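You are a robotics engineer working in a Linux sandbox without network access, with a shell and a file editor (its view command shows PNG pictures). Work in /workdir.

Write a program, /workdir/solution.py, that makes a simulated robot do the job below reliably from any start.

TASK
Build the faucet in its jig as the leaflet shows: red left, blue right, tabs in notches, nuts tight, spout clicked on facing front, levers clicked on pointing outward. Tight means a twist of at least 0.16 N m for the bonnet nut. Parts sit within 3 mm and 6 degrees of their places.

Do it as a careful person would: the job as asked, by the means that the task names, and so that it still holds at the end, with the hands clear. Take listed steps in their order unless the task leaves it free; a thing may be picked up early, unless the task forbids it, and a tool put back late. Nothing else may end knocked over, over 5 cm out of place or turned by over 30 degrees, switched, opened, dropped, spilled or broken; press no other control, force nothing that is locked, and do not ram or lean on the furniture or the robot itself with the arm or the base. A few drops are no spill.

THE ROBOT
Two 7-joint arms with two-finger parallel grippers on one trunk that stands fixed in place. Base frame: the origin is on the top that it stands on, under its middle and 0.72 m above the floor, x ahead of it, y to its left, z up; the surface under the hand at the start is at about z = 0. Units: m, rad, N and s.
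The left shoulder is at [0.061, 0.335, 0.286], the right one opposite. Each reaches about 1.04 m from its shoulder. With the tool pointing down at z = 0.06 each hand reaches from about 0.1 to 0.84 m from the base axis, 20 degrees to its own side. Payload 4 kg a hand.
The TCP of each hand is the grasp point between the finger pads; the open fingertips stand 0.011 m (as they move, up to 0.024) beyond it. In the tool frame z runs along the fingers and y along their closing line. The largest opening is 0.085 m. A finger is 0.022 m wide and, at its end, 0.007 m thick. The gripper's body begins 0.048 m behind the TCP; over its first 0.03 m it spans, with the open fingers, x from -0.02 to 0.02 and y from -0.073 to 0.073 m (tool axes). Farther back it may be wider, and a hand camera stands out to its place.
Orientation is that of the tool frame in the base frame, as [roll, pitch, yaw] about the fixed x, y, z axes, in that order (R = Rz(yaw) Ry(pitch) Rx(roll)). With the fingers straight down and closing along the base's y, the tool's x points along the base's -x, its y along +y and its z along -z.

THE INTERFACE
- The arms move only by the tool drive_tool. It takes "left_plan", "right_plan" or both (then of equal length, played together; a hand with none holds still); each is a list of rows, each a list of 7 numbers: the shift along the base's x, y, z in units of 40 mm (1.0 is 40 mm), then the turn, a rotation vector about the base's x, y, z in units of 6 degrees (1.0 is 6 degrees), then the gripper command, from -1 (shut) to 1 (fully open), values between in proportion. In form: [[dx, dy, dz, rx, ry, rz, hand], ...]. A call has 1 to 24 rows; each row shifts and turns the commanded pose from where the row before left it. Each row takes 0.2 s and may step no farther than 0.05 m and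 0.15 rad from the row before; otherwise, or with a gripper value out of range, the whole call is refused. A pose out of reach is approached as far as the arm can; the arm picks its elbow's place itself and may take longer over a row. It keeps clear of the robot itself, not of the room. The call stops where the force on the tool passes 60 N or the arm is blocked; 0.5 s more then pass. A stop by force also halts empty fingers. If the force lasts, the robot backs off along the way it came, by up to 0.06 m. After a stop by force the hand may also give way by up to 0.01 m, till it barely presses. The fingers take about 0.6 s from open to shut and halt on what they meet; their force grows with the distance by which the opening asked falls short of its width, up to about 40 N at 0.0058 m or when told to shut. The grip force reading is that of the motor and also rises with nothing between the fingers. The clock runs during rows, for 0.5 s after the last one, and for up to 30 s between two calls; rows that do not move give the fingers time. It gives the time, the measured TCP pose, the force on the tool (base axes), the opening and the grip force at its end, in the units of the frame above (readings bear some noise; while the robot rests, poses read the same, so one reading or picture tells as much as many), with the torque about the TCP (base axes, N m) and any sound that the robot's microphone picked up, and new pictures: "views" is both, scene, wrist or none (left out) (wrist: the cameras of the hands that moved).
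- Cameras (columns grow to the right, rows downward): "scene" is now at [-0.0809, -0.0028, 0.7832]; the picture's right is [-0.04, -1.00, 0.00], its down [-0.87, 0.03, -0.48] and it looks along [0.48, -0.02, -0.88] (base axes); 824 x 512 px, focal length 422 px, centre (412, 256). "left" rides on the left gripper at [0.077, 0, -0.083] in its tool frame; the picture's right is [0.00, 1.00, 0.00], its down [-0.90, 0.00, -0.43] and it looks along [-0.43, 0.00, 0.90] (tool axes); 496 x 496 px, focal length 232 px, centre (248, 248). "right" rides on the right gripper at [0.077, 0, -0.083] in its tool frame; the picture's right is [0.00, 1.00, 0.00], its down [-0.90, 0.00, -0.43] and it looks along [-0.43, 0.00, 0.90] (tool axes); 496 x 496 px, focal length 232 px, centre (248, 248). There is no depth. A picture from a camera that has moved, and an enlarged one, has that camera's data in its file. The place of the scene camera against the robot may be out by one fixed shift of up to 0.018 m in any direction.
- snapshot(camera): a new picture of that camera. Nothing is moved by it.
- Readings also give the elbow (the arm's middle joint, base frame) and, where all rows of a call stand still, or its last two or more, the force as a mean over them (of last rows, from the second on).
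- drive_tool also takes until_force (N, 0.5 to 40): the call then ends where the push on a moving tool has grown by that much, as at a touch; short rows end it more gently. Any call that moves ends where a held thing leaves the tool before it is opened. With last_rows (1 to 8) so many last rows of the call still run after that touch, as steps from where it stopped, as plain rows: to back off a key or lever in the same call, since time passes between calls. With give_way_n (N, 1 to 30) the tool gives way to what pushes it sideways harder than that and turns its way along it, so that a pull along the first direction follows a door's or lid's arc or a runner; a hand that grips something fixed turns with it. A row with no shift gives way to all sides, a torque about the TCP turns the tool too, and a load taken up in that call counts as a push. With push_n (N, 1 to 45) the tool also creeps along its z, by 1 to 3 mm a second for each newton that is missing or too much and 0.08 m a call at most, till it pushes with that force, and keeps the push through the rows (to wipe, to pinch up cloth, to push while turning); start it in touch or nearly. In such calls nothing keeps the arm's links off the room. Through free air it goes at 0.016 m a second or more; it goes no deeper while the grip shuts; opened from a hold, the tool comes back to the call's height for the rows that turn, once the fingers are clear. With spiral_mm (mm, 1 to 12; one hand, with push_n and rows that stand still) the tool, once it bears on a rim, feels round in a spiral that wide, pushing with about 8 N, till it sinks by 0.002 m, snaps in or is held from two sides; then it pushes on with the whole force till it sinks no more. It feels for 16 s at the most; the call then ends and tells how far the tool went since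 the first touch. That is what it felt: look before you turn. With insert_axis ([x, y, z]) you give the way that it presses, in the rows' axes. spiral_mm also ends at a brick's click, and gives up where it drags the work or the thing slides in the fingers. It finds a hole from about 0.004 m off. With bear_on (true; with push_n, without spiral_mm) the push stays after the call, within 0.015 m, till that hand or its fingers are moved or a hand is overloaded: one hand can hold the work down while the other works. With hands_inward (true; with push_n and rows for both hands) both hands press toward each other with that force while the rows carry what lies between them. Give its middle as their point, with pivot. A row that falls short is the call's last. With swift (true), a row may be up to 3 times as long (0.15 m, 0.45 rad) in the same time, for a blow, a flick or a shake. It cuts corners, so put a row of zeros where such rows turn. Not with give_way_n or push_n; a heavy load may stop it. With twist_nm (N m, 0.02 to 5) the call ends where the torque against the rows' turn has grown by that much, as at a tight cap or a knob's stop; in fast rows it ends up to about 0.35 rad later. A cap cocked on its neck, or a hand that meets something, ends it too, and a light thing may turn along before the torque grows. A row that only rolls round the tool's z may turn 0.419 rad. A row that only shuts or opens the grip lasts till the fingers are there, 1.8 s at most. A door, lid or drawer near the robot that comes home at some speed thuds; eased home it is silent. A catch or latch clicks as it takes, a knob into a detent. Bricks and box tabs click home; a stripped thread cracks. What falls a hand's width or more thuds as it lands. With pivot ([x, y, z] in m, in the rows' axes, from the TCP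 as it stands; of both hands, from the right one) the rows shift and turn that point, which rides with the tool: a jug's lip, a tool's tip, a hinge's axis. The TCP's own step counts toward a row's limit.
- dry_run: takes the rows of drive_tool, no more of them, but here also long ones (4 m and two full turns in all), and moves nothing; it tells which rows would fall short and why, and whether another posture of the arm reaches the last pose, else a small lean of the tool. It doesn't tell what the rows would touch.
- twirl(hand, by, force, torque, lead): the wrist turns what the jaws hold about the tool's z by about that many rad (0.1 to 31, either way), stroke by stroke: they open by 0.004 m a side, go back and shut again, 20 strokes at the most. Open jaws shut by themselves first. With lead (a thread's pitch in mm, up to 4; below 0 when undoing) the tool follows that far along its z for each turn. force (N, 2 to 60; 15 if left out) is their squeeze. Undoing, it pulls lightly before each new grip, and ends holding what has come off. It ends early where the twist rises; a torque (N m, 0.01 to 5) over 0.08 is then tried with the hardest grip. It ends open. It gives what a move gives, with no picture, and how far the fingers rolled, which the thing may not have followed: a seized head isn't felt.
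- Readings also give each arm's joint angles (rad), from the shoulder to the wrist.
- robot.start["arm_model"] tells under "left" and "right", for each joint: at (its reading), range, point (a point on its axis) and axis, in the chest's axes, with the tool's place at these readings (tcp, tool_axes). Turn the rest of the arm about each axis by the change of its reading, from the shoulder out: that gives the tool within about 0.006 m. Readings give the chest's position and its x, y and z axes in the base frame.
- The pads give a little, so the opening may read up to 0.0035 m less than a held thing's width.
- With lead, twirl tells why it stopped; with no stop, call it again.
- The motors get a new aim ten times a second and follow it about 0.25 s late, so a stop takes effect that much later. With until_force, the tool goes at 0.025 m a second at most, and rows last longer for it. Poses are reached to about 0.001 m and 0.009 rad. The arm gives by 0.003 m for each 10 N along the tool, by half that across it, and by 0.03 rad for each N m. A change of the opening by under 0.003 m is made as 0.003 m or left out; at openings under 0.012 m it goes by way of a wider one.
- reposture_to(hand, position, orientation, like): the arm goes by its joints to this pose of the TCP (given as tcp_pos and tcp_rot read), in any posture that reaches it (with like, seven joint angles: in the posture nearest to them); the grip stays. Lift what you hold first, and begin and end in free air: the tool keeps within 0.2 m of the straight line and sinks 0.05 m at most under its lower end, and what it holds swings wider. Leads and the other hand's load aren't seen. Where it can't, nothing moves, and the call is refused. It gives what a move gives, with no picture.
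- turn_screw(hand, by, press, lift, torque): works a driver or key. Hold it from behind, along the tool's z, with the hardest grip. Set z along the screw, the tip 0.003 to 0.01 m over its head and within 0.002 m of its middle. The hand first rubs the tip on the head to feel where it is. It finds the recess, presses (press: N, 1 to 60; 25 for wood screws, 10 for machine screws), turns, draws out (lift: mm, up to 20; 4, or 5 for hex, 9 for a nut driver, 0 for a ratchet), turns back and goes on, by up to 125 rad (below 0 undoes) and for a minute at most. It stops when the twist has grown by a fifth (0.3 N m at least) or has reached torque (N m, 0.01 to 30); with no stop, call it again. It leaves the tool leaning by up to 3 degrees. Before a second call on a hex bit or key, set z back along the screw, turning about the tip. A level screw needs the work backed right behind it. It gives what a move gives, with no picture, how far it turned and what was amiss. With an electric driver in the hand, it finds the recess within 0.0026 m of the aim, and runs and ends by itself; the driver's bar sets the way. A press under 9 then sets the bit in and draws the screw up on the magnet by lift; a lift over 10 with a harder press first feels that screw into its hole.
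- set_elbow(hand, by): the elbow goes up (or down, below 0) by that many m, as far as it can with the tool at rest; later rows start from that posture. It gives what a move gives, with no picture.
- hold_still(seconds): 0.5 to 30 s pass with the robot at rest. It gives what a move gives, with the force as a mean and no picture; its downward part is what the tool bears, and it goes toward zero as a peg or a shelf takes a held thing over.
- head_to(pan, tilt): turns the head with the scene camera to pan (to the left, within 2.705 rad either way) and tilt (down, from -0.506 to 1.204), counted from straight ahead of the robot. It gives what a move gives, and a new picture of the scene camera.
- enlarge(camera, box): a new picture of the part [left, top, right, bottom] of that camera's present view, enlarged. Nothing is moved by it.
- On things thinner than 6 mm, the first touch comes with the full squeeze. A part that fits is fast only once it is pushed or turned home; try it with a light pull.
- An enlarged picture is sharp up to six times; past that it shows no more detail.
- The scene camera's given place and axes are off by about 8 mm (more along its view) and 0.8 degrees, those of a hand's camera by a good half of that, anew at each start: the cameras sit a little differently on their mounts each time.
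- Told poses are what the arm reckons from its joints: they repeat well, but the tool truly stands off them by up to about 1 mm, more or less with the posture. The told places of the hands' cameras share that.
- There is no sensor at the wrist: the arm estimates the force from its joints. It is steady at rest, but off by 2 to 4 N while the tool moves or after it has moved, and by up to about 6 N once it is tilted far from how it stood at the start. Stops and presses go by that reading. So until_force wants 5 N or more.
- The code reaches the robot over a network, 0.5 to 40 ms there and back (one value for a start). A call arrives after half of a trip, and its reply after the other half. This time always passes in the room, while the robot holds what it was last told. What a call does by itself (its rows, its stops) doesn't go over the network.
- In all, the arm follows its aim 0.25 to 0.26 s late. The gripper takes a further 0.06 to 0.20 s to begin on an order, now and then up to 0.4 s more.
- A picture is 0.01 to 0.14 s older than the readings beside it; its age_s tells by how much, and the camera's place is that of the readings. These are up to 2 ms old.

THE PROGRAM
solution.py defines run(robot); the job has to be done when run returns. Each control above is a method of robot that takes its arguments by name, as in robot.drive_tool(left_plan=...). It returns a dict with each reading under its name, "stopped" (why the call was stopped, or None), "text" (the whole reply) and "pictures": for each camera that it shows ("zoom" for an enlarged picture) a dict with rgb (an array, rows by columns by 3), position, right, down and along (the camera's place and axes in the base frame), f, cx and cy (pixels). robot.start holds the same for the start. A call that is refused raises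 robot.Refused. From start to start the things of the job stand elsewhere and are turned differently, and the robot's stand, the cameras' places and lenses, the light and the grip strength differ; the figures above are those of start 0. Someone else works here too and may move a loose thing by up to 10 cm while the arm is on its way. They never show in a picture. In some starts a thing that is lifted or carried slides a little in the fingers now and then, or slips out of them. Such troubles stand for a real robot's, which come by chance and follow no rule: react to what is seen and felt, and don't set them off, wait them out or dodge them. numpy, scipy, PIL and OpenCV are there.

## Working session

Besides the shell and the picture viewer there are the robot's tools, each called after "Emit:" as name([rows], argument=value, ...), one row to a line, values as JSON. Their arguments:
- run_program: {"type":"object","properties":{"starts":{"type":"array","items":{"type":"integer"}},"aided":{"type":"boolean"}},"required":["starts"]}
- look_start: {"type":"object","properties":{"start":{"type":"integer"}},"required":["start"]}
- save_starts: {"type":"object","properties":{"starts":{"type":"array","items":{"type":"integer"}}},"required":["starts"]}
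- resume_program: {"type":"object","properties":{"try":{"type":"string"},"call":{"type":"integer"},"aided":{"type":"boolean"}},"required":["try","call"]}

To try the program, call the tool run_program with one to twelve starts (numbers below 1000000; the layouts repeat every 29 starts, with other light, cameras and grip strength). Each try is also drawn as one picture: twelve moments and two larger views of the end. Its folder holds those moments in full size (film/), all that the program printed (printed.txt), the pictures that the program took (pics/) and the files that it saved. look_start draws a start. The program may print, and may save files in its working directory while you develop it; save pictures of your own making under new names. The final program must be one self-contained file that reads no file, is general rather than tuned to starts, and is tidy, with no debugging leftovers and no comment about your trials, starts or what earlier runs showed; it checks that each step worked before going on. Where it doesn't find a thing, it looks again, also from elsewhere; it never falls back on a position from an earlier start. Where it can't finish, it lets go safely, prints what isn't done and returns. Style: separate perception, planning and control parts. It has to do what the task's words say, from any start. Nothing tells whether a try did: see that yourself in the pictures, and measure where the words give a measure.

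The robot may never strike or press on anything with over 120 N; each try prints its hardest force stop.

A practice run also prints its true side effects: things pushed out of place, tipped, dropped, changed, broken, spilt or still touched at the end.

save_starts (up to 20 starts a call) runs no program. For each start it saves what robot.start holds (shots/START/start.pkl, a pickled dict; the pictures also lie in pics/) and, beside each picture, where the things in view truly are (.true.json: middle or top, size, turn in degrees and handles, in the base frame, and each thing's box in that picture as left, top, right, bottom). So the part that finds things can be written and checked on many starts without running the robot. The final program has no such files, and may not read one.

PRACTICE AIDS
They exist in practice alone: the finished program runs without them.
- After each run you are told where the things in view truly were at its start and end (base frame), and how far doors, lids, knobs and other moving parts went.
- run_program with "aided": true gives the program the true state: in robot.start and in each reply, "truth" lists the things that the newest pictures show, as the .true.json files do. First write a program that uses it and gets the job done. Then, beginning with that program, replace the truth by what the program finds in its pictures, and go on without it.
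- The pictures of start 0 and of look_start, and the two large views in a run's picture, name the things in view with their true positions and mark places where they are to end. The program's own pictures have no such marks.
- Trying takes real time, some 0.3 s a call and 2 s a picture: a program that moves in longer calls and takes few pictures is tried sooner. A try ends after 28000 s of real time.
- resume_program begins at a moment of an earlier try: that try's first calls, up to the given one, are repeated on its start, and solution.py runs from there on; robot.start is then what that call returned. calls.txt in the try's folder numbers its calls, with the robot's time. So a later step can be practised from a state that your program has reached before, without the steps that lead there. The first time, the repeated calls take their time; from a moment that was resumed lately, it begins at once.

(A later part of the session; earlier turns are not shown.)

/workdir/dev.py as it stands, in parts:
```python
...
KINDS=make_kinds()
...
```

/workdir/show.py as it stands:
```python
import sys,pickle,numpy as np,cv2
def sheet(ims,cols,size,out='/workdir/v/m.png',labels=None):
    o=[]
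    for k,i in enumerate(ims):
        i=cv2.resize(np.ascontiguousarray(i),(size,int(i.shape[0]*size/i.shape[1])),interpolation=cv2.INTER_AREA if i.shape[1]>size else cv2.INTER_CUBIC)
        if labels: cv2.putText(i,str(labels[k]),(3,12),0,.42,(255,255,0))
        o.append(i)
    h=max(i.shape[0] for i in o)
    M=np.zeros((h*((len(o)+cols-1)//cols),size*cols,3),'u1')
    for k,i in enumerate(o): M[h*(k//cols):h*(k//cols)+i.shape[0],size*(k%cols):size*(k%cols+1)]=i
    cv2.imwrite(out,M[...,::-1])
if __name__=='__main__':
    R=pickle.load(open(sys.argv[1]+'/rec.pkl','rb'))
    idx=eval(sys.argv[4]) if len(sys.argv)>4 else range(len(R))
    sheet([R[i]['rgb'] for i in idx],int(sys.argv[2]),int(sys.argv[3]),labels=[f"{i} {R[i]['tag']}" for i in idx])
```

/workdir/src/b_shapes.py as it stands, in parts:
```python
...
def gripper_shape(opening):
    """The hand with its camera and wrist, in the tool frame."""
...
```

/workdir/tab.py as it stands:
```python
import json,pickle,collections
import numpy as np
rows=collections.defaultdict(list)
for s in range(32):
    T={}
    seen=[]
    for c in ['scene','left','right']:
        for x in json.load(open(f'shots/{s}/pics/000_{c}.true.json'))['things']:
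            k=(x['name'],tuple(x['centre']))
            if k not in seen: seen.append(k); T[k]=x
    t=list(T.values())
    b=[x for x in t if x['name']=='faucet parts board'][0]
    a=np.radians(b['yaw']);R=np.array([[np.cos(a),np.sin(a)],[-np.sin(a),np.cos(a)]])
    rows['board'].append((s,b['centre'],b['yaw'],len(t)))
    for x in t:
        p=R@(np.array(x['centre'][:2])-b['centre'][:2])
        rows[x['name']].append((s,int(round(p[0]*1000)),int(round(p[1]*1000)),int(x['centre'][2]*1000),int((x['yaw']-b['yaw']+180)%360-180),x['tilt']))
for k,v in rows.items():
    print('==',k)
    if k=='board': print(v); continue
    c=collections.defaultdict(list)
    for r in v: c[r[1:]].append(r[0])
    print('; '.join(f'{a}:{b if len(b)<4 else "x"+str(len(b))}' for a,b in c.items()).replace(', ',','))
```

```bash
cd /workdir && cat src/e_control.py; cat dev.py; cat build.sh
```

```text
# ======================================================================================
# Control: moving an arm, and carrying the steps out.
# ======================================================================================

ATTEMPTS = 9               # moves spent on one place before it is given up
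NUT_TORQUE = 0.35          # N m; comfortably over what the leaflet calls tight


class Setback(Exception):
    """Something did not go as planned; the step is looked at and tried again."""


class Arm:
    """One arm with its gripper and camera."""

    def __init__(self, robot, hand, reply):
        self.robot, self.hand = robot, hand
        self.reach, self.lens = Reach(robot.start, hand), Lens()
        self.reply, self.clicks = robot.start, 0
        self.mount = inverse(self.pose) @ View(robot.start['pictures'][hand], self.lens).pose
        self.focal = robot.start['pictures'][hand]['f']
        self.reply = reply
        self.aim, self.command = self.state, 1.0

    @property
    def pose(self):
        pose = shift(*np.multiply(self.reply[self.hand + '_tcp_pos'], 1000))
        pose[:3, :3] = Rotation.from_euler('xyz', self.reply[self.hand + '_tcp_rot']).as_matrix()
        return pose

    @property
    def state(self):
        return self.reach.state(self.pose, np.degrees(self.reply[self.hand + '_joint angles'][6]))

    @property
    def opening(self):
        return self.reply[self.hand + '_opening'] * 1000

    def note(self, reply):
        self.reply = reply
        self.clicks += any(line.startswith('heard') and ('snap' in line or 'click' in line)
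                           for line in reply['text'].splitlines())
        return reply['stopped']

    def rows(self, states):
        poses = [to_pose(state) for state in [self.aim, *states]]
        return [[*map(float, np.r_[(second - first)[:3, 3] / 40, rotation_vector(second @ inverse(first)) / 6]),
                 self.command] for first, second in itertools.pairwise(poses)]

    def drive(self, states, **options):
        """Pass through the states; give the reason if the arm was stopped."""
        for first in range(0, len(states), 24):
            chunk = states[first:first + 24]
            stopped = self.note(self.robot.drive_tool(**{self.hand + '_plan': self.rows(chunk)}, **options))
            self.aim = chunk[-1]
            if stopped or 'push_n' in options or 'out of reach' in self.reply['text']:
                self.aim = to_state(self.pose, self.aim[5] if not stopped else self.state[5])
                return stopped
        return None

    def move(self, pose, step=20.0, **options):
        """Go straight to a nearby pose."""
        return self.drive(between(self.aim, to_state(pose, self.aim[5]), step, 6), **options)

    def follow(self, corners):
        """Go along a route, gently off and on at each corner."""
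        for corner in corners:
            states = between(self.aim, corner, 38, 7.5)
            if len(states) > 2:
                states = [(self.aim + states[0]) / 2, *states[:-1], (states[-2] + corner) / 2, corner]
            stopped = self.drive(states)
            if stopped:
                return stopped
        for _ in range(4):
            if np.linalg.norm(self.pose[:3, 3] - self.aim[:3]) < 2:
                break
            before = self.pose[:3, 3]
            self.drive([self.aim])
            if np.linalg.norm(self.pose[:3, 3] - before) < 0.5:
                self.aim = self.state
        return None

    def settle(self, pose, point):
        """Bring the tool to a pose so that a point of its frame is just where it should be."""
        for gain in (1.0, 0.7, 0.6, 0.5):
            miss = apply(pose, point) - apply(self.pose, point)
            twist = rotation_vector(pose @ inverse(self.pose))
            if np.linalg.norm(miss * [1, 1, 0.4]) < 0.3 and np.linalg.norm(twist) < 0.6:
                break
            pivot = apply(self.pose, point)
            twist *= np.linalg.norm(twist) > 0.6
            stopped = self.move(shift(*(pivot + gain * miss)) @ turn(*gain * twist) @ shift(*-pivot) @ to_pose(self.aim))
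            if stopped:
                return stopped
        return None

    def advance(self, vector, force, step=5.0):
        """Shift the tool till the push on it has grown by a force; give the reason if it was stopped."""
        return self.move(shift(*vector) @ to_pose(self.aim), step, until_force=force)

    def lean_on(self, direction, force, rows=6, **options):
        """Keep the tool pushing in a direction for a while."""
        return self.drive([self.aim] * rows, push_n=force, insert_axis=[float(c) for c in direction], **options)

    def grip(self, opening):
        self.command = float(np.clip(opening / 42.5 - 1, -1, 1))
        return self.drive([self.aim])

    def can_follow(self, poses):
        """Ask the robot whether the arm gets through these poses."""
        states = [self.aim, *[self.reach.state(pose) for pose in poses]]
        states = [state for pair in itertools.pairwise(states) for state in between(*pair, 250, 60)]
        try:
            return 'fall short' not in self.robot.dry_run(**{self.hand + '_plan': self.rows(states[:24])})['text']
        except self.robot.Refused:
            return True

    def twirl(self, **options):
        stopped = self.note(self.robot.twirl(hand=self.hand, **options))
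        self.aim, self.command = self.state, float(np.clip(self.opening / 42.5 - 1, -1, 1))
        return stopped

    def look(self, point, radius):
        """An enlarged picture of the room round a point."""
        local = apply(inverse(self.pose @ self.mount @ self.lens.offset), point)
        half = int(np.clip(self.focal * radius / local[2], 25, 247))
        left, top = np.clip(248 + self.focal * local[:2] / local[2] - half, 0, 496 - 2 * half).astype(int).tolist()
        reply = self.robot.enlarge(camera=self.hand, box=[left, top, left + 2 * half, top + 2 * half])
        return View(reply['pictures']['zoom'], self.lens, Thing(gripper_shape(round(self.opening)), self.pose))


class Builder:
    """Carries out the leaflet's steps with one arm, while the other stays out of the way."""

    def __init__(self, robot):
        self.robot, self.world, self.kinds = robot, World(), make_kinds()
        self.steps = leaflet_steps()
        self.todo = [place for step in self.steps for place in step]
        self.arm = self.held = self.in_hand = None
        self.filled = {}

    # ---- moving ----------------------------------------------------------------------

    def check(self, stopped, what):
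        if self.held and (stopped and 'left the tool' in stopped or self.arm.opening < self.width - 5):
            self.held.pose, self.held = self.arm.pose @ self.in_hand, None
            raise Setback('the part slipped out of the fingers')
        if stopped:
            raise Setback(f'{what}: {stopped}')

    def travel(self, pose):
        arm = self.arm
        route = plan_route(self.world, arm.reach, arm.aim, arm.reach.state(pose), arm.opening, self.held, self.in_hand)
        if route is None:
            raise Setback('there is no free way for the hand')
        self.check(arm.follow(route), 'the hand was stopped on its way')

    def withdraw(self, opening):
        """Let go, and draw the fingers back the way they point."""
        if self.held:
            self.held.pose, self.held = self.arm.pose @ self.in_hand, None
        self.arm.grip(opening)
        self.arm.move(to_pose(self.arm.aim) @ shift(z=-BACK_OFF), 12)

    # ---- looking ---------------------------------------------------------------------

    def park(self, arm):
        """Lift a hand and take it out to its own side."""
        start = arm.aim
        height = max(start[2], 400)
        goal = np.array([350, arm.reach.side * 400, height, 0, 0, start[5]])
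        arm.follow([np.r_[start[:2], height, start[3:]], goal])

    def find_kit(self):
        """Find the board with the head's camera, and choose the arm that is in front of the faucet."""
        reply, arms = self.robot.start, []
        for hand in ('left', 'right'):
            arms.append(Arm(self.robot, hand, reply))
            self.park(arms[-1])
            reply = arms[-1].reply
        for pan, tilt in ((0, 1.05), (0.3, 0.95), (-0.3, 0.95), (0, 1.2)):
            view = View(self.robot.head_to(pan=pan, tilt=tilt)['pictures']['scene'], Lens())
            self.world.put_board(shift(420))
            if find_board(self.world, [view], 200, around(60), 4) > 0.3:
                self.arm = arms[0] if self.world.body.pose[1, 1] < 0 else arms[1]
                return
        raise Setback('the board is not in sight')

    def wide_views(self, round_=0):
        """Overlapping pictures of the board and the table round it; each round stands elsewhere."""
        arm, board, views = self.arm, self.world.board.pose, []
        forward, sideways, radius = ((0, 0, 205), (-90, 25, 260), (90, -25, 260))[round_ % 3]
        stops = [(-230, -255), (-140, -195), (-45, -70), (45, 70), (140, 195), (230, 255)]
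        stops.sort(key=lambda stop: apply(board, [stop[0], 0, 0])[0], reverse=bool(arm.pose[0, 3] > board[0, 3]))
        self.arm.grip(85)
        for x, aim in stops:
            tool = board @ shift(x + sideways, forward - 95, 310) @ turn(z=90) @ DOWN
            while arm.reach.strain(tool) == np.inf and tool[2, 3] > 150:
                tool[:3, 3] += 8 * unit(np.r_[arm.reach.shoulder[0] + 300, arm.reach.shoulder[1] / 2, 100] - tool[:3, 3])
            self.travel(tool)
            views.append(arm.look(apply(board, [aim, forward - 105, 0]), radius))
        return views

    def learn_kit(self):
        """Measure the board and the body with the hand's camera, and that camera's own errors."""
        arm, world = self.arm, self.world
        for attempt in range(3):
            wide = self.wide_views(attempt)
            balance_colours(world, wide)
            find_board(world, wide, 45, [-3, 0, 3], 1.5)
            close = []
            for twist, height in ((90, 260), (170, 200), (260, 200), (10, 200)):
                self.travel(world.body.pose @ shift(z=height) @ turn(z=twist) @ DOWN)
                close.append(arm.look(apply(world.body.pose, [0, 0, 85]), 80))
            if calibrate(world, close, wide) > 0.5:
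                world.loose = spot_parts(world, wide, self.missing())
                return
        raise Setback('the faucet body could not be measured')

    def missing(self):
        """The kinds of the parts that are still needed and whose whereabouts are not known."""
        wanted = [self.kinds[place.kind] for place in self.todo if place.name not in self.filled]
        for part in self.world.loose:
            wanted.remove(part.kind)
        return wanted

    def survey(self, kind):
        """Look for the loose parts anew, from elsewhere too till one of that kind is among them."""
        world = self.world
        for round_ in range(3):
            views = self.wide_views(round_)
            earlier, world.loose = world.loose, []
            world.loose = spot_parts(world, views, self.missing())
            if self.missing():
                world.loose += spot_parts(world, views, self.missing(), fallen=True)
            world.loose += [part for part in earlier if part.kind is not kind and self.missing().count(part.kind) == 1
                            and not any(overlap(part, other) for other in world.loose)][:1]
            if any(part.kind is kind for part in world.loose):
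                return
        raise Setback(f'no loose {kind.name} is to be seen')

    def close_views(self, thing, radius, avoid=()):
        arm, views = self.arm, []
        if arm.opening < 80:
            arm.grip(85)
        for tool in plan_views(self.world, arm.reach, arm.mount, thing, arm.pose, radius, avoid=avoid):
            self.travel(tool)
            views.append(arm.look(thing.middle, radius))
        return views

    def inspect(self, part):
        """Measure a loose part from close by; tell whether it is still there."""
        kind, world = part.kind, self.world
        views = self.close_views(part, kind.shape.radius + 22)
        others = world.things(but=part)
        for attitudes_, radius in ((kind.rests, 9), (kind.rests + kind.tumbles, 24)):
            poses = [part.pose] + [placed(pose, part.middle - pose[:3, :3] @ kind.shape.middle) for pose in attitudes_]
            share, seen = locate(kind, views, poses, radius, np.arange(-12, 13, 2.4), others, [world.fixtures])
            print('  inspect', kind.name, round(share, 2))
            if share > 1.2 * LEAST_QUALITY:
                part.pose = seen.pose
                return True
        return False

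    def examine(self, part, place):
        """Measure the body, and a part that has been put at its place."""
        world = self.world
        frame = Thing(world.body.shape, world.body.pose) if part.kind.name != 'spout' else part
        views = self.close_views(joined(part, frame), 88 + 30 * (part.kind.name == 'spout') + 20 * ('lever' in part.kind.name))
        refit_body(world, views, but=part)
        home = place.nearest(world, part.pose)
        spins = (-14, -7, 0, 7, 14) if place.period else around(5, 60) if place.finish == 'screw' else (0,)
        others = world.things(but=part)
        share, seen = locate(part.kind, views, [home @ turn(z=spin) for spin in spins], 2,
                             np.arange(0, place.entry + 4, 1.5), others)
        print('  examine', place.name, round(share, 2), seen and np.round(place.error(world, seen.pose), 1))
        if share < LEAST_QUALITY:
            raise Setback('the part is not to be seen at its place')
        part.pose = seen.pose

    def look_in_hand(self):
        """Measure how the held part sits between the fingers."""
        arm, part = self.arm, self.held
        part.pose = arm.pose @ self.in_hand
        centre = apply(part.pose, part.shape.middle * [part.kind.name != 'spout', 1, 1])
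        view = arm.look(centre, min(part.shape.radius, 48) + 12)
        share = fit_in_hand(part, view)
        change = inverse(self.in_hand) @ inverse(arm.pose) @ part.pose
        print('  in hand', round(share, 2), change[:3, 3].round(1), rotation_vector(change).round(1))
        if share > 0.6 * LEAST_QUALITY:
            self.in_hand = inverse(arm.pose) @ part.pose

    # ---- handling --------------------------------------------------------------------

    def take(self, part, grasp, opening):
        """Grip a part, after a last look at it from just above."""
        arm = self.arm
        self.travel(part.pose @ grasp.pose @ shift(z=-BACK_OFF))
        before, others = part.pose, self.world.things(but=part)
        view = arm.look(part.middle, min(part.shape.radius, 60) + 14)
        fit(part, [view], [1, 1, 0.3, 0.5, 0.5, 1.5], others, start=1.5)
        share = quality(part, [view], others)
        print('  last look', round(share, 2), (part.pose - before)[:3, 3].round(1), rotation_vector(part.pose @ inverse(before)).round(1))
        if share < 0.8 * LEAST_QUALITY or np.linalg.norm((part.pose - before)[:3, 3]) > 3.5:
            part.pose = before
            raise Setback('the part is no longer where it was')
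        arm.grip(opening)
        tool, tips = part.pose @ grasp.pose, [0, 0, fingertip(grasp.width)]
        self.check(arm.settle(tool @ shift(z=-BACK_OFF), tips), 'the hand was stopped above the part')
        stopped = arm.advance(BACK_OFF * tool[:3, 2], 9)
        if stopped and np.linalg.norm(arm.pose[:3, 3] - tool[:3, 3]) > 2.5:
            arm.move(tool @ shift(z=-BACK_OFF), 12)
            raise Setback('the fingers met something on their way to the part')
        arm.settle(tool, tips)
        arm.grip(0)
        print('  gripped', round(arm.opening, 1), grasp.width)
        if not grasp.width - 4 < arm.opening < grasp.width + 1.5:
            self.withdraw(opening)
            raise Setback('the fingers did not close on the part')
        self.held, self.width = part, grasp.width
        self.in_hand = shift(*(inverse(arm.pose) @ tool)[:3, 3] * [1, 0, 1]) @ inverse(grasp.pose)

    def lift(self, height):
        start = to_pose(self.arm.aim)
        for rise, step in ((min(height, 12), 4), (height, 12)):
            self.check(self.arm.move(shift(z=rise) @ start, step), 'the part could not be lifted')

    def hold_at(self, pose):
        """Bring the held part to a pose."""
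        self.check(self.arm.settle(pose @ inverse(self.in_hand), self.in_hand[:3, 3]), 'the part was stopped')

    def set_down(self, transfer):
        """Put the held part down in a free spot."""
        arm, part = self.arm, self.held
        self.travel(shift(z=25) @ transfer.goal @ inverse(self.in_hand))
        self.look_in_hand()
        self.hold_at(shift(z=8) @ transfer.goal)
        stopped = arm.advance([0, 0, -13], 5, step=2)
        self.check(stopped if stopped and 'left the tool' in stopped else None, '')
        self.withdraw(transfer.release)
        part.staged = True

    def height_over(self, place):
        return place.error(self.world, self.arm.pose @ self.in_hand)[1]

    def push_on(self, place):
        """Lower the held part on to its place till it meets resistance."""
        stopped = self.arm.advance([0, 0, -self.height_over(place) - 2], 6, step=4)
        self.check(stopped if stopped and 'left the tool' in stopped else None, '')
        print('  contact at', round(self.height_over(place), 1))

    def insert(self, place, transfer):
        """Put the held part on its place, feeling for the way if it lands on a rim."""
        arm = self.arm
        self.travel(shift(z=place.entry + 12) @ transfer.goal @ inverse(self.in_hand))
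        self.look_in_hand()
        for attempt in range(4):
            goal = place.nearest(self.world, arm.pose @ self.in_hand)
            self.hold_at(shift(z=place.entry + 4) @ goal)
            self.push_on(place)
            if self.height_over(place) > place.engaged:
                self.look_in_hand()
            if self.height_over(place) > place.engaged and attempt > 0:
                arm.lean_on(-UP, 8, spiral_mm=3)
                self.push_on(place)
            if self.height_over(place) <= place.engaged:
                return
            self.lift(place.entry + 5 - self.height_over(place))
        raise Setback('the part does not go on to its place')

    def drive_home(self, part, place, release):
        """Push or screw the held part home, and let go of it."""
        arm, clicks = self.arm, self.clicks_before
        if place.finish == 'screw':
            for _ in range(4):
                stopped = arm.twirl(by=31, force=15, torque=NUT_TORQUE, lead=1.5)
                print('  twirl', stopped, round(self.height_over(place), 1))
                if stopped:
                    part.fast = 'rose to the torque' in stopped
                    break
            self.in_hand = inverse(arm.pose) @ place.nearest(self.world, part.pose)
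        elif place.push > 6:
            arm.advance([0, 0, -max(self.height_over(place), 0) - 0.3 * place.push], place.push, step=2)
            part.fast = part.fast or arm.clicks > clicks
            print('  pushed to', round(self.height_over(place), 1), part.fast)
        self.withdraw(release)

    def press(self, part, place, force):
        """Press a part home with the shut fingertips."""
        arm, clicks = self.arm, self.arm.clicks
        points = part.shape.points
        top = points[np.hypot(points[:, 0] - 14 * (part.kind.name == 'spout'), points[:, 1]) < 3]
        tool = plan_touch(self.world, arm.reach, part, apply(part.pose, [top[:, 0].mean(), 0, top[:, 2].max()]))
        arm.grip(0)
        self.travel(shift(z=15) @ tool)
        arm.settle(shift(z=6) @ tool, [0, 0, fingertip(0)])
        height = max(place.error(self.world, part.pose)[1], 0)
        arm.advance([0, 0, -6 - height - 0.4 * force], min(force, 40), step=3)
        if force > 40:
            arm.lean_on(-UP, force, rows=10)
        part.fast = part.fast or arm.clicks > clicks
        print('  pressed', round((arm.pose - tool)[2, 3] + height, 1), part.fast)
        arm.move(shift(z=25) @ tool, 10)

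    def rework(self, part, place):
        """Take hold of a part that is on its place, turn it right and drive it home."""
        world, arm = self.world, self.arm
        goal = place.nearest(world, part.pose)
        options = [grasp for grasp in grasps(part) if grasp.pitch == 0]
        transfer = plan_transfer(world, arm.reach, part, options, lambda grasp: [(0, goal)])
        if transfer is None:
            raise Setback('the fingers cannot get at the part')
        self.take(part, transfer.grasp, transfer.opening)
        self.clicks_before = arm.clicks
        self.hold_at(shift(z=max(self.height_over(place), 0) + 0.5) @ goal)
        self.push_on(place)
        self.drive_home(part, place, transfer.release)

    # ---- the steps -------------------------------------------------------------------

    def fetch(self, place):
        """Move a loose part one move nearer to a place; give the part if it is on that place now."""
        world, arm, kind = self.world, self.arm, self.kinds[place.kind]
        home = world.body.pose @ place.home
        if not any(part.kind is kind for part in world.loose):
            self.survey(kind)
        part = min((part for part in world.loose if part.kind is kind),
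                   key=lambda part: (not hasattr(part, 'staged'), np.linalg.norm(part.middle - home[:3, 3])))
        if not self.inspect(part):
            world.loose.remove(part)
            self.survey(kind)
            return None
        if not place.holds(world, part.pose):
            def reachable(transfer):
                tools = [pose @ transfer.grasp.pose for pose in (part.pose, transfer.goal)]
                return arm.can_follow([shift(z=60) @ tools[0], tools[0], shift(z=60) @ tools[0],
                                       shift(z=60) @ tools[1], tools[1]])
            transfer, mounts = plan_step(world, arm.reach, part, place, reachable)
            if transfer is None:
                raise Setback('the fingers cannot get at the part')
            print('  plan', mounts, round(transfer.cost, 1), transfer.grasp.pitch, transfer.opening, transfer.release,
                  arm.reach.state(part.pose @ transfer.grasp.pose).round(), arm.reach.state(transfer.goal @ transfer.grasp.pose).round())
            self.take(part, transfer.grasp, transfer.opening)
            self.lift(BACK_OFF)
            if not mounts:
                self.set_down(transfer)
                return None
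            self.clicks_before = arm.clicks
            self.insert(place, transfer)
            self.drive_home(part, place, transfer.release)
        return part

    def fill(self, place):
        """Get a part home at a place, and see that it is."""
        world, part, presses = self.world, None, 0
        for _ in range(ATTEMPTS):
            try:
                if part is None:
                    part = self.fetch(place)
                    if part is None:
                        continue
                elif place.finish in ('press', 'click') and abs(place.error(world, part.pose)[3]) < 4.5 and presses < 3:
                    self.press(part, place, 45 if presses else 35)
                    presses += 1
                else:
                    self.rework(part, place)
                    presses = 0
                self.examine(part, place)
                if not place.holds(world, part.pose):
                    part = None
                elif place.is_met(world, part.pose) and (part.fast or place.finish in ('', 'press')):
                    world.loose.remove(part)
                    world.mounted.append(part)
                    part.pose = place.nearest(world, part.pose)
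                    self.filled[place.name] = part
                    return
            except (Setback, self.robot.Refused) as setback:
                print(f'{place.name}: {setback}')
                self.make_safe()
                part = None
        raise Setback(f'the {place.name} could not be fitted')

    def make_safe(self):
        """Put down what the hand holds, and get the hand into free air."""
        arm, world, part = self.arm, self.world, self.held
        if part:
            part.pose = arm.pose @ self.in_hand
            try:
                spot = free_spots(world, arm.reach, part)[0]
                goal = world.resting(part.shape, placed(part.pose, 0), spot)
                self.lift(30)
                self.set_down(Transfer(None, 0, goal, self.width + 12, 0))
            except Setback:
                if self.held:
                    arm.advance([0, 0, -arm.pose[2, 3]], 6)
                    self.withdraw(self.width + 8)
        elif min(hand_room(world, world.things(), arm.pose, arm.opening)) < 8:
            arm.move(to_pose(arm.aim) @ shift(z=-BACK_OFF), 12)

    def build(self):
        self.find_kit()
        self.learn_kit()
        print('found', [(part.kind.name, round(part.share, 2)) for part in self.world.loose])
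        for step in self.steps:
            for place in step:
                print(place.name, self.arm.reply['time_s'])
                self.fill(place)

    def finish(self):
        """Take the hand clear, and tell what is not done."""
        if self.arm:
            self.make_safe()
            self.park(self.arm)
        left = [place.name for place in self.todo if place.name not in self.filled]
        print('Not fitted: ' + ', '.join(left) if left else 'The faucet is built.')


def run(robot):
    builder = Builder(robot)
    try:
        builder.build()
    except (Setback, robot.Refused) as setback:
        print(f'Giving up: {setback}')
    builder.finish()
import sys,pickle,time;sys.path.insert(0,'/workdir')
from faucet import *
from show import sheet
np.set_printoptions(precision=2,suppress=True,linewidth=170)
def load(run): return pickle.load(open(f'/workdir/runs/{run}/rec.pkl','rb'))
def mkview(z,lens):
    hand=None
    if 'tp' in z:
        T=np.eye(4);T[:3,:3]=z['tR'];T[:3,3]=z['tp']*1000;hand=Thing(gripper_shape(round(z.get('opening',.085)*1000)),T)
    return View(z,lens,hand)
def overlay(view,things,blockers=(),S=1,col=(0,255,0),crop=None):
    im=cv2.resize(view.rgb,None,fx=S,fy=S,interpolation=cv2.INTER_CUBIC)
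    for t in things:
        o=Outline(t,view,[b for b in blockers if b is not t],count=int(500*S))
        for u in view.project(apply(t.pose,o.points)):
            cv2.circle(im,tuple(np.round(((u+.5)*S-.5)*16).astype(int)),8,col,-1,cv2.LINE_AA,4)
    if crop is not None:
        u=(view.project(crop[0])*S).astype(int);h=int(crop[1]/view.pixel_size(crop[0])*S)
        im=np.pad(im,((h,h),(h,h),(0,0)))[max(u[1],0):u[1]+2*h,max(u[0],0):u[0]+2*h]
    return im
KINDS=make_kinds()
NAME={'red valve cartridge':'red cartridge','blue valve cartridge':'blue cartridge','packing ring':'ring','bonnet nut':'nut','handle bell':'bell','spout collar':'collar','lift rod':'rod','gooseneck spout':'spout','red dot lever':'red lever','blue dot lever':'blue lever'}
YAW0={'red cartridge':90,'blue cartridge':90,'spout':-90,'red lever':180}
def terr(name,thing,t):
    per={'nut':60,'cartridge':180,'lever':360,'spout':360}.get(name.split()[-1]);tilt=angle_between(thing.pose[:3,2],UP)
    yaw=wrap(heading(thing.pose[:3,0])-t['yaw']-YAW0.get(name,0),per) if per and t['tilt']<45 else 0
    return np.r_[thing.middle-np.array(t['centre'])*1000,tilt-t['tilt'],yaw]
def tpose(name,t):
    P=turn(z=t['yaw']+YAW0.get(name,0));return placed(P,np.array(t['centre'])*1000-apply(P,KINDS[name].shape.middle))
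def gains(views,board):
    c=[]
    for v in views:
        P=apply(board.pose,np.array(list(itertools.product(range(-300,301,20),range(-120,121,20),[12.]))));P=P[v.covers(P)]
        c.append(sample(v.rgb,v.project(P)[None])[0])
    c=np.concatenate(c).astype(float);m=np.median(c/c.mean(1,keepdims=True),0);return (1/m).astype('f4'),np.median(c,0)
#!/bin/sh
cd /workdir; cat src/[a-z]_*.py > faucet.py
```

View /workdir/start0/pics/000_scene.png

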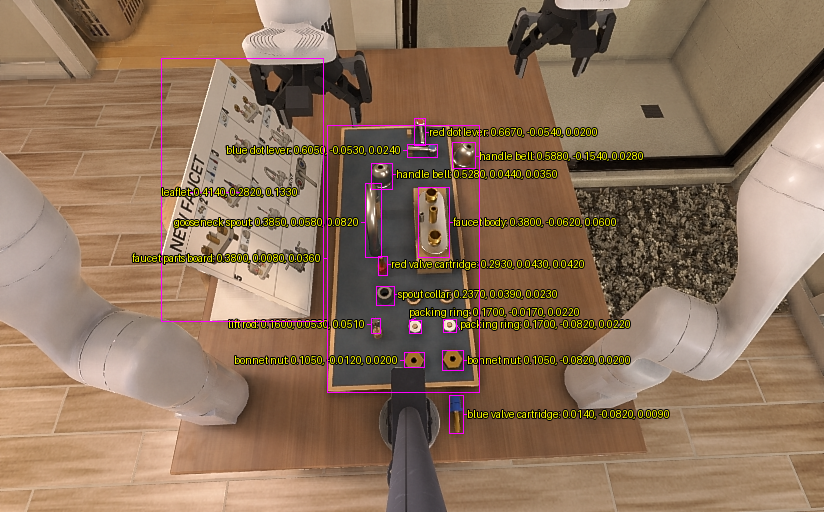

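```bash
cd /workdir && export OPENBLAS_NUM_THREADS=1 && ./build.sh && timeout 400 python -m cProfile -s cumtime t_plan.py 1 2>&1 | head -45
```

```text
1 139 
         88311337 function calls (88259166 primitive calls) in 140.072 seconds

   Ordered by: cumulative time

   ncalls  tottime  percall  cumtime  percall filename:lineno(function)
    386/1    0.007    0.000  140.082  140.082 {built-in method builtins.exec}
        1    0.001    0.001  140.082  140.082 t_plan.py:1(<module>)
       13    0.002    0.000  139.158   10.704 faucet.py:1321(plan_step)
       13    0.002    0.000  139.156   10.704 faucet.py:1274(plan_mounting)
       13    0.091    0.007  137.157   10.551 faucet.py:1248(plan_transfer)
     5948    0.796    0.000  134.369    0.023 faucet.py:1176(access)
    79834    0.486    0.000  128.380    0.002 faucet.py:1169(hand_room)
    79834    0.141    0.000  114.364    0.001 faucet.py:1160(room)
   218814    0.398    0.000  114.281    0.001 {built-in method builtins.min}
  1072338    2.455    0.000  113.882    0.000 faucet.py:1162(<genexpr>)
   992504    1.350    0.000  104.781    0.000 faucet.py:278(distance)
   992504   40.020    0.000   66.061    0.000 faucet.py:200(distance)
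  1461541   31.126    0.000   31.315    0.000 faucet.py:40(apply)
    12885    0.045    0.000   16.331    0.001 faucet.py:1187(<genexpr>)
  1106478    0.799    0.000   13.363    0.000 faucet.py:36(inverse)
  1106478    5.532    0.000   12.436    0.000 _linalg.py:557(inv)
  2605640    3.178    0.000   11.158    0.000 numeric.py:680(flatnonzero)
    79834    0.475    0.000   10.899    0.000 faucet.py:1165(headroom)
    79834    3.032    0.000   10.226    0.000 faucet.py:539(floor)
   180096    5.158    0.000    6.436    0.000 faucet.py:148(distance)
  1348182    6.048    0.000    6.048    0.000 {method 'reduce' of 'numpy.ufunc' objects}
    25133    0.396    0.000    5.760    0.000 faucet.py:1137(strain)
  1172623    0.554    0.000    4.762    0.000 {method 'clip' of 'numpy.ndarray' objects}
  2912309    1.328    0.000    4.510    0.000 fromnumeric.py:51(_wrapfunc)
  1298178    4.457    0.000    4.457    0.000 _methods.py:98(_clip)
  2605640    0.899    0.000    4.229    0.000 fromnumeric.py:2018(nonzero)
    79834    0.081    0.000    4.133    0.000 {method 'all' of 'numpy.ndarray' objects}
    79834    0.048    0.000    4.052    0.000 _methods.py:66(_all)
   992527    3.822    0.000    3.822    0.000 {built-in method numpy.ascontiguousarray}
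    25107    0.046    0.000    3.786    0.000 faucet.py:1133(state)
    25107    0.330    0.000    3.620    0.000 faucet.py:1108(to_state)
  2605640    1.781    0.000    3.217    0.000 fromnumeric.py:1904(ravel)
   992504    1.877    0.000    2.706    0.000 numeric.py:324(full)
  1072969    0.503    0.000    2.649    0.000 {method 'min' of 'numpy.ndarray' objects}
76404/38925    0.059    0.000    2.332    0.000 {built-in method builtins.sorted}
    13024    0.026    0.000    2.282    0.000 faucet.py:1259(<genexpr>)
  1106478    1.056    0.000    2.188    0.000 _linalg.py:207(_commonType)
  1072969    0.352    0.000    2.146    0.000 _methods.py:45(_amin)
       56    0.004    0.000    2.068    0.037 __init__.py:1(<module>)
```

```bash
cd /workdir && export OPENBLAS_NUM_THREADS=1; python - <<'E'
from dev import *
print(len(gripper_shape(30).points),len(gripper_shape(85).points))
for n,k in KINDS.items(): print(n,len(k.shape.points))
E
python tab.py 2>/dev/null | head -60
```

```text
2990 2954
ring 112
nut 470
bell 1290
collar 593
rod 290
spout 2240
red cartridge 334
red lever 514
blue cartridge 334
blue lever 514
== board
[(0, [0.38, 0.008, 0.036], 0.0, 16), (1, [0.42, -0.008, 0.036], 180.0, 16), (2, [0.42, -0.008, 0.036], 180.0, 16), (3, [0.42, -0.008, 0.036], 180.0, 16), (4, [0.42, -0.008, 0.036], 180.0, 16), (5, [0.42, -0.008, 0.036], 180.0, 16), (6, [0.42, -0.008, 0.036], 180.0, 16), (7, [0.38, 0.008, 0.036], 0.0, 16), (8, [0.42, -0.008, 0.036], 180.0, 16), (9, [0.38, 0.008, 0.036], 0.0, 16), (10, [0.42, -0.008, 0.036], 180.0, 16), (11, [0.42, -0.008, 0.036], -180.0, 16), (12, [0.42, -0.008, 0.036], 180.0, 16), (13, [0.42, -0.008, 0.036], 180.0, 16), (14, [0.42, -0.008, 0.036], 180.0, 16), (15, [0.42, -0.008, 0.036], 180.0, 16), (16, [0.42, -0.008, 0.036], 180.0, 16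), (17, [0.42, -0.008, 0.036], 180.0, 16), (18, [0.42, -0.008, 0.036], 180.0, 16), (19, [0.42, -0.008, 0.036], 180.0, 16), (20, [0.42, -0.008, 0.036], 180.0, 16), (21, [0.42, -0.008, 0.036], 180.0, 16), (22, [0.42, -0.008, 0.036], 180.0, 16), (23, [0.38, 0.008, 0.036], 0.0, 16), (24, [0.38, 0.008, 0.036], 0.0, 16), (25, [0.42, -0.008, 0.036], 180.0, 16), (26, [0.42, -0.008, 0.036], 180.0, 16), (27, [0.42, -0.008, 0.036], 180.0, 16), (28, [0.42, -0.008, 0.036], 180.0, 16), (29, [0.38, 0.008, 0.036], 0.0, 16), (30, [0.42, -0.008, 0.036], 180.0, 16), (31, [0.42, -0.008, 0.036], 180.0, 16)]
== red valve cartridge
(-87,35,42,-111,0):[0,29]; (-247,-120,42,155,0):[1,30]; (-175,42,42,-59,0):[2,31]; (-85,31,42,143,0):[3]; (-278,39,42,-42,0):[4]; (-121,-128,42,116,0):[5]; (-280,-183,30,-50,0):[6]; (-311,-155,30,5,0):[7]; (-299,-167,30,145,0):[8]; (-92,-157,30,-34,0):[9]; (-298,35,42,-76,0):[10]; (-273,56,42,-46,0):[11]; (-126,-95,42,-159,0):[12]; (-172,-176,30,98,0):[13]; (-73,-160,30,151,0):[14]; (-124,-26,42,-10,0):[15]; (-95,-157,30,-22,0):[16]; (-305,-183,30,-65,0):[17]; (-44,-10,42,-131,0):[18]; (-263,-164,30,-12,0):[19]; (-311,-171,30,151,0):[20]; (-124,-175,30,143,0):[21]; (-303,39,42,-39,0):[22]; (-48,-3,42,-16,0):[23]; (-131,-211,9,148,90):[24]; (-261,-160,30,140,0):[25]; (-31,2,42,-15,0):[26]; (-188,-145,30,139,0):[27]; (-91,-8,42,154,0):[28]
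== packing ring
(-210,-90,22,0,0):x32; (-210,-25,22,0,0):x32
== handle bell
(208,-162,28,-123,16):[0,29]; (148,36,35,171,0):[0,29]; (155,-85,35,0,0):x9; (155,0,35,0,0):x4; (227,26,35,-33,0):[2,31]; (202,-155,29,-4,19):[3]; (165,-32,35,106,0):[3]; (126,-10,35,143,0):[4]; (227,18,35,167,0):[4]; (236,-165,23,-77,0):[5]; (180,19,35,69,0):[5]; (212,-187,23,-172,0):[6]; (229,18,35,94,0):[6]; (240,-156,29,157,19):[7]; (162,28,35,-120,0):[7]; (232,-150,31,-77,25):[8]; (230,38,35,-83,0):[8]; (243,28,35,-154,0):[9]; (142,-10,35,-80,0):[9]; (132,23,35,-89,0):[10]; (232,38,35,-123,0):[11]; (134,-16,35,-79,0):[11]; (191,26,35,26,0):[12]; (231,-162,23,28,0):[12]; (151,2,35,107,0):[13]; (234,40,35,27,0):[13]; (242,30,35,98,0):[14]; (101,26,35,-177,0):[14]; (231,-174,23,143,0):[15]; (162,19,35,-170,0):[15]; (227,-172,23,104,0):[16]; (211,-181,23,27,0):[17]; (145,1,35,-3,0):[17]; (170,-30,35,112,0):[18]; (238,-163,23,-138,0):[18]; (198,-155,29,-112,19):[19]; (201,23,35,-151,0):[19]; (202,-180,23,-70,0):[20]; (147,31,35,-86,0):[20]; (125,4,35,154,0):[21]; (120,17,35,-177,0):[22]; (220,-158,29,-133,17):[24]; (180,35,35,-104,0):[24]; (203,-184,23,99,0):[25]; (137,-16,35,-167,0):[25]; (210,-150,30,49,24):[26]; (220,39,35,127,0):[26]; (134,23,35,-52,0):[27]; (245,-157,29,-83,18):[27]; (243,37,35,-43,0):[28]
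== blue valve cartridge
(-366,-90,9,-90,90):[0,29]; (-144,-178,30,-74,0):[1,30]; (-156,-175,30,-176,0):[2,31]; (-108,-79,42,121,0):[3]; (-101,58,42,27,0):[4]; (-170,-120,42,-30,0):[5]; (-107,-41,42,-132,0):[6]; (-86,11,42,136,0):[7]; (-233,-173,30,-69,0):[8]; (-295,31,42,-137,0):[9]; (-365,-13,9,91,90):[10]; (-109,-190,9,16,90):[11]; (-108,-178,30,1,0):[12]; (-83,-163,30,-140,0):[13]; (-133,-57,42,-9,0):[14]; (-364,9,9,97,90):[15]; (-105,-10,42,-47,0):[16]; (-83,-184,30,33,0):[17]; (-112,37,42,20,0):[18]; (-218,-184,9,-2,90):[19]; (-40,5,42,62,0):[20]; (-172,20,42,105,0):[21]; (-139,22,42,63,0):[22]; (-104,15,42,15,0):[23]; (-96,-187,9,-163,90):[24]; (-38,7,42,15,0):[25]; (-112,-106,42,83,0):[26]; (-229,-185,30,92,0):[27]; (-274,46,42,-49,0):[28]
== spout collar
(-143,31,23,-84,0):[0,29]; (-118,25,23,-74,0):[1,30]; (-297,50,23,-139,0):[2,31]; (-228,-154,11,112,0):[3]; (-124,-74,23,-104,0):[4]; (-92,0,23,-121,0):[5]; (-142,-166,11,147,0):[6]; (-79,-145,19,-154,35):[7]; (-111,-20,23,169,0):[8]; (-150,45,23,0,0):[9]; (-310,-168,11,-140,0):[10]; (-173,-160,11,-28,0):[11]; (-120,-24,23,51,0):[12]; (-333,34,17,-122,28):[13]; (-77,5,23,159,0):[14]; (-104,-167,11,18,0):[15]; (-148,-176,11,-89,0):[16]; (-139,-163,11,-113,0):[17]; (-333,-62,18,-19,29):[18]; (-305,55,23,-41,0):[19]; (-97,11,23,18,0):[20]; (-215,-176,11,-102,0):[21]; (-152,-185,11,52,0):[22]; (-208,-180,11,-144,0):[23]; (-144,-145,19,-176,35):[24]; (-124,-153,11,-125,0):[25]; (-87,-153,11,125,0):[26]; (-76,-2,23,-14,0):[27]; (-113,-147,18,166,29):[28]
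== lift rod
(-220,45,51,0,0):x30; (-219,46,51,0,2):[11,12]
== bonnet nut
(-275,-90,20,0,0):x20; (-275,-20,20,0,0):x23; (-293,-99,20,-161,0):[1,30]; (-282,-74,20,32,0):[2,31]; (-280,-11,20,-112,0):[3]; (-273,-37,20,-23,0):[6]; (-279,-82,20,27,0):[7]; (-286,-101,20,-125,0):[10]; (-286,-7,20,-145,0):[12]; (-278,-32,20,79,0):[13]; (-276,-39,20,-79,0):[14]; (-288,-92,20,115,0):[15]; (-287,-99,20,32,0):[16]; (-268,0,20,-123,0):[16]; (-280,-79,20,1,0):[17]; (-288,-17,20,-132,0):[17]; (-259,-109,20,-147,0):[20]; (-291,-104,20,141,0):[22]; (-262,-3,20,-112,0):[24]; (-257,-75,20,160,0):[25]; (-256,-16,20,-174,0):[28]
== red dot lever
(287,-62,20,4,18):[0,29]; (285,-61,24,-90,0):x23; (283,-82,23,107,6):[3]; (289,-71,20,149,18):[8]; (314,-62,16,-176,31):[9]; (284,-74,20,43,18):[15]; (266,-70,20,-91,18):[19]; (298,-84,20,146,19):[20]; (309,-59,17,168,27):[23]
== blue dot lever
(225,-61,24,90,0):x29; (215,-63,24,69,0):[10]; (210,-79,20,115,18):[11]; (225,-79,21,138,13):[22]
== gooseneck spout
(5,50,82,90,0):x32
== leaflet
(34,274,133,0,0):[0,29]; (14,266,133,0,0):[1,30]; (9,270,133,-1,0):[2,31]; (3,257,133,-2,0):[3]; (-7,271,133,0,0):[4]; (14,260,133,-2,0):[5]; (9,276,133,1,0):[6]; (100,262,133,4,0):[7]; (-69,273,133,-1,0):[8]; (36,263,133,2,0):[9]; (-17,257,133,2,0):[10]; (-51,270,133,1,0):[11]; (-11,267,133,1,0):[12]; (-14,264,133,-1,0):[13]; (-10,261,133,1,0):[14]; (-38,265,133,-1,0):[15]; (-37,276,133,-1,0):[16]; (-1,249,133,0,0):[17]; (-85,258,133,3,0):[18]; (-6,264,133,1,0):[19]; (-42,265,133,-3,0):[20]; (-26,257,133,2,0):[21]; (31,259,133,3,0):[22]; (60,261,133,4,0):[23]; (37,262,133,2,0):[24]; (-21,258,133,3,0):[25]; (-19,259,133,3,0):[26]; (-18,269,133,1,0):[27]; (10,251,133,0,0):[28]
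== faucet body
(0,-70,60,0,0):x32
== faucet parts board
(0,0,36,0,0):x32
```

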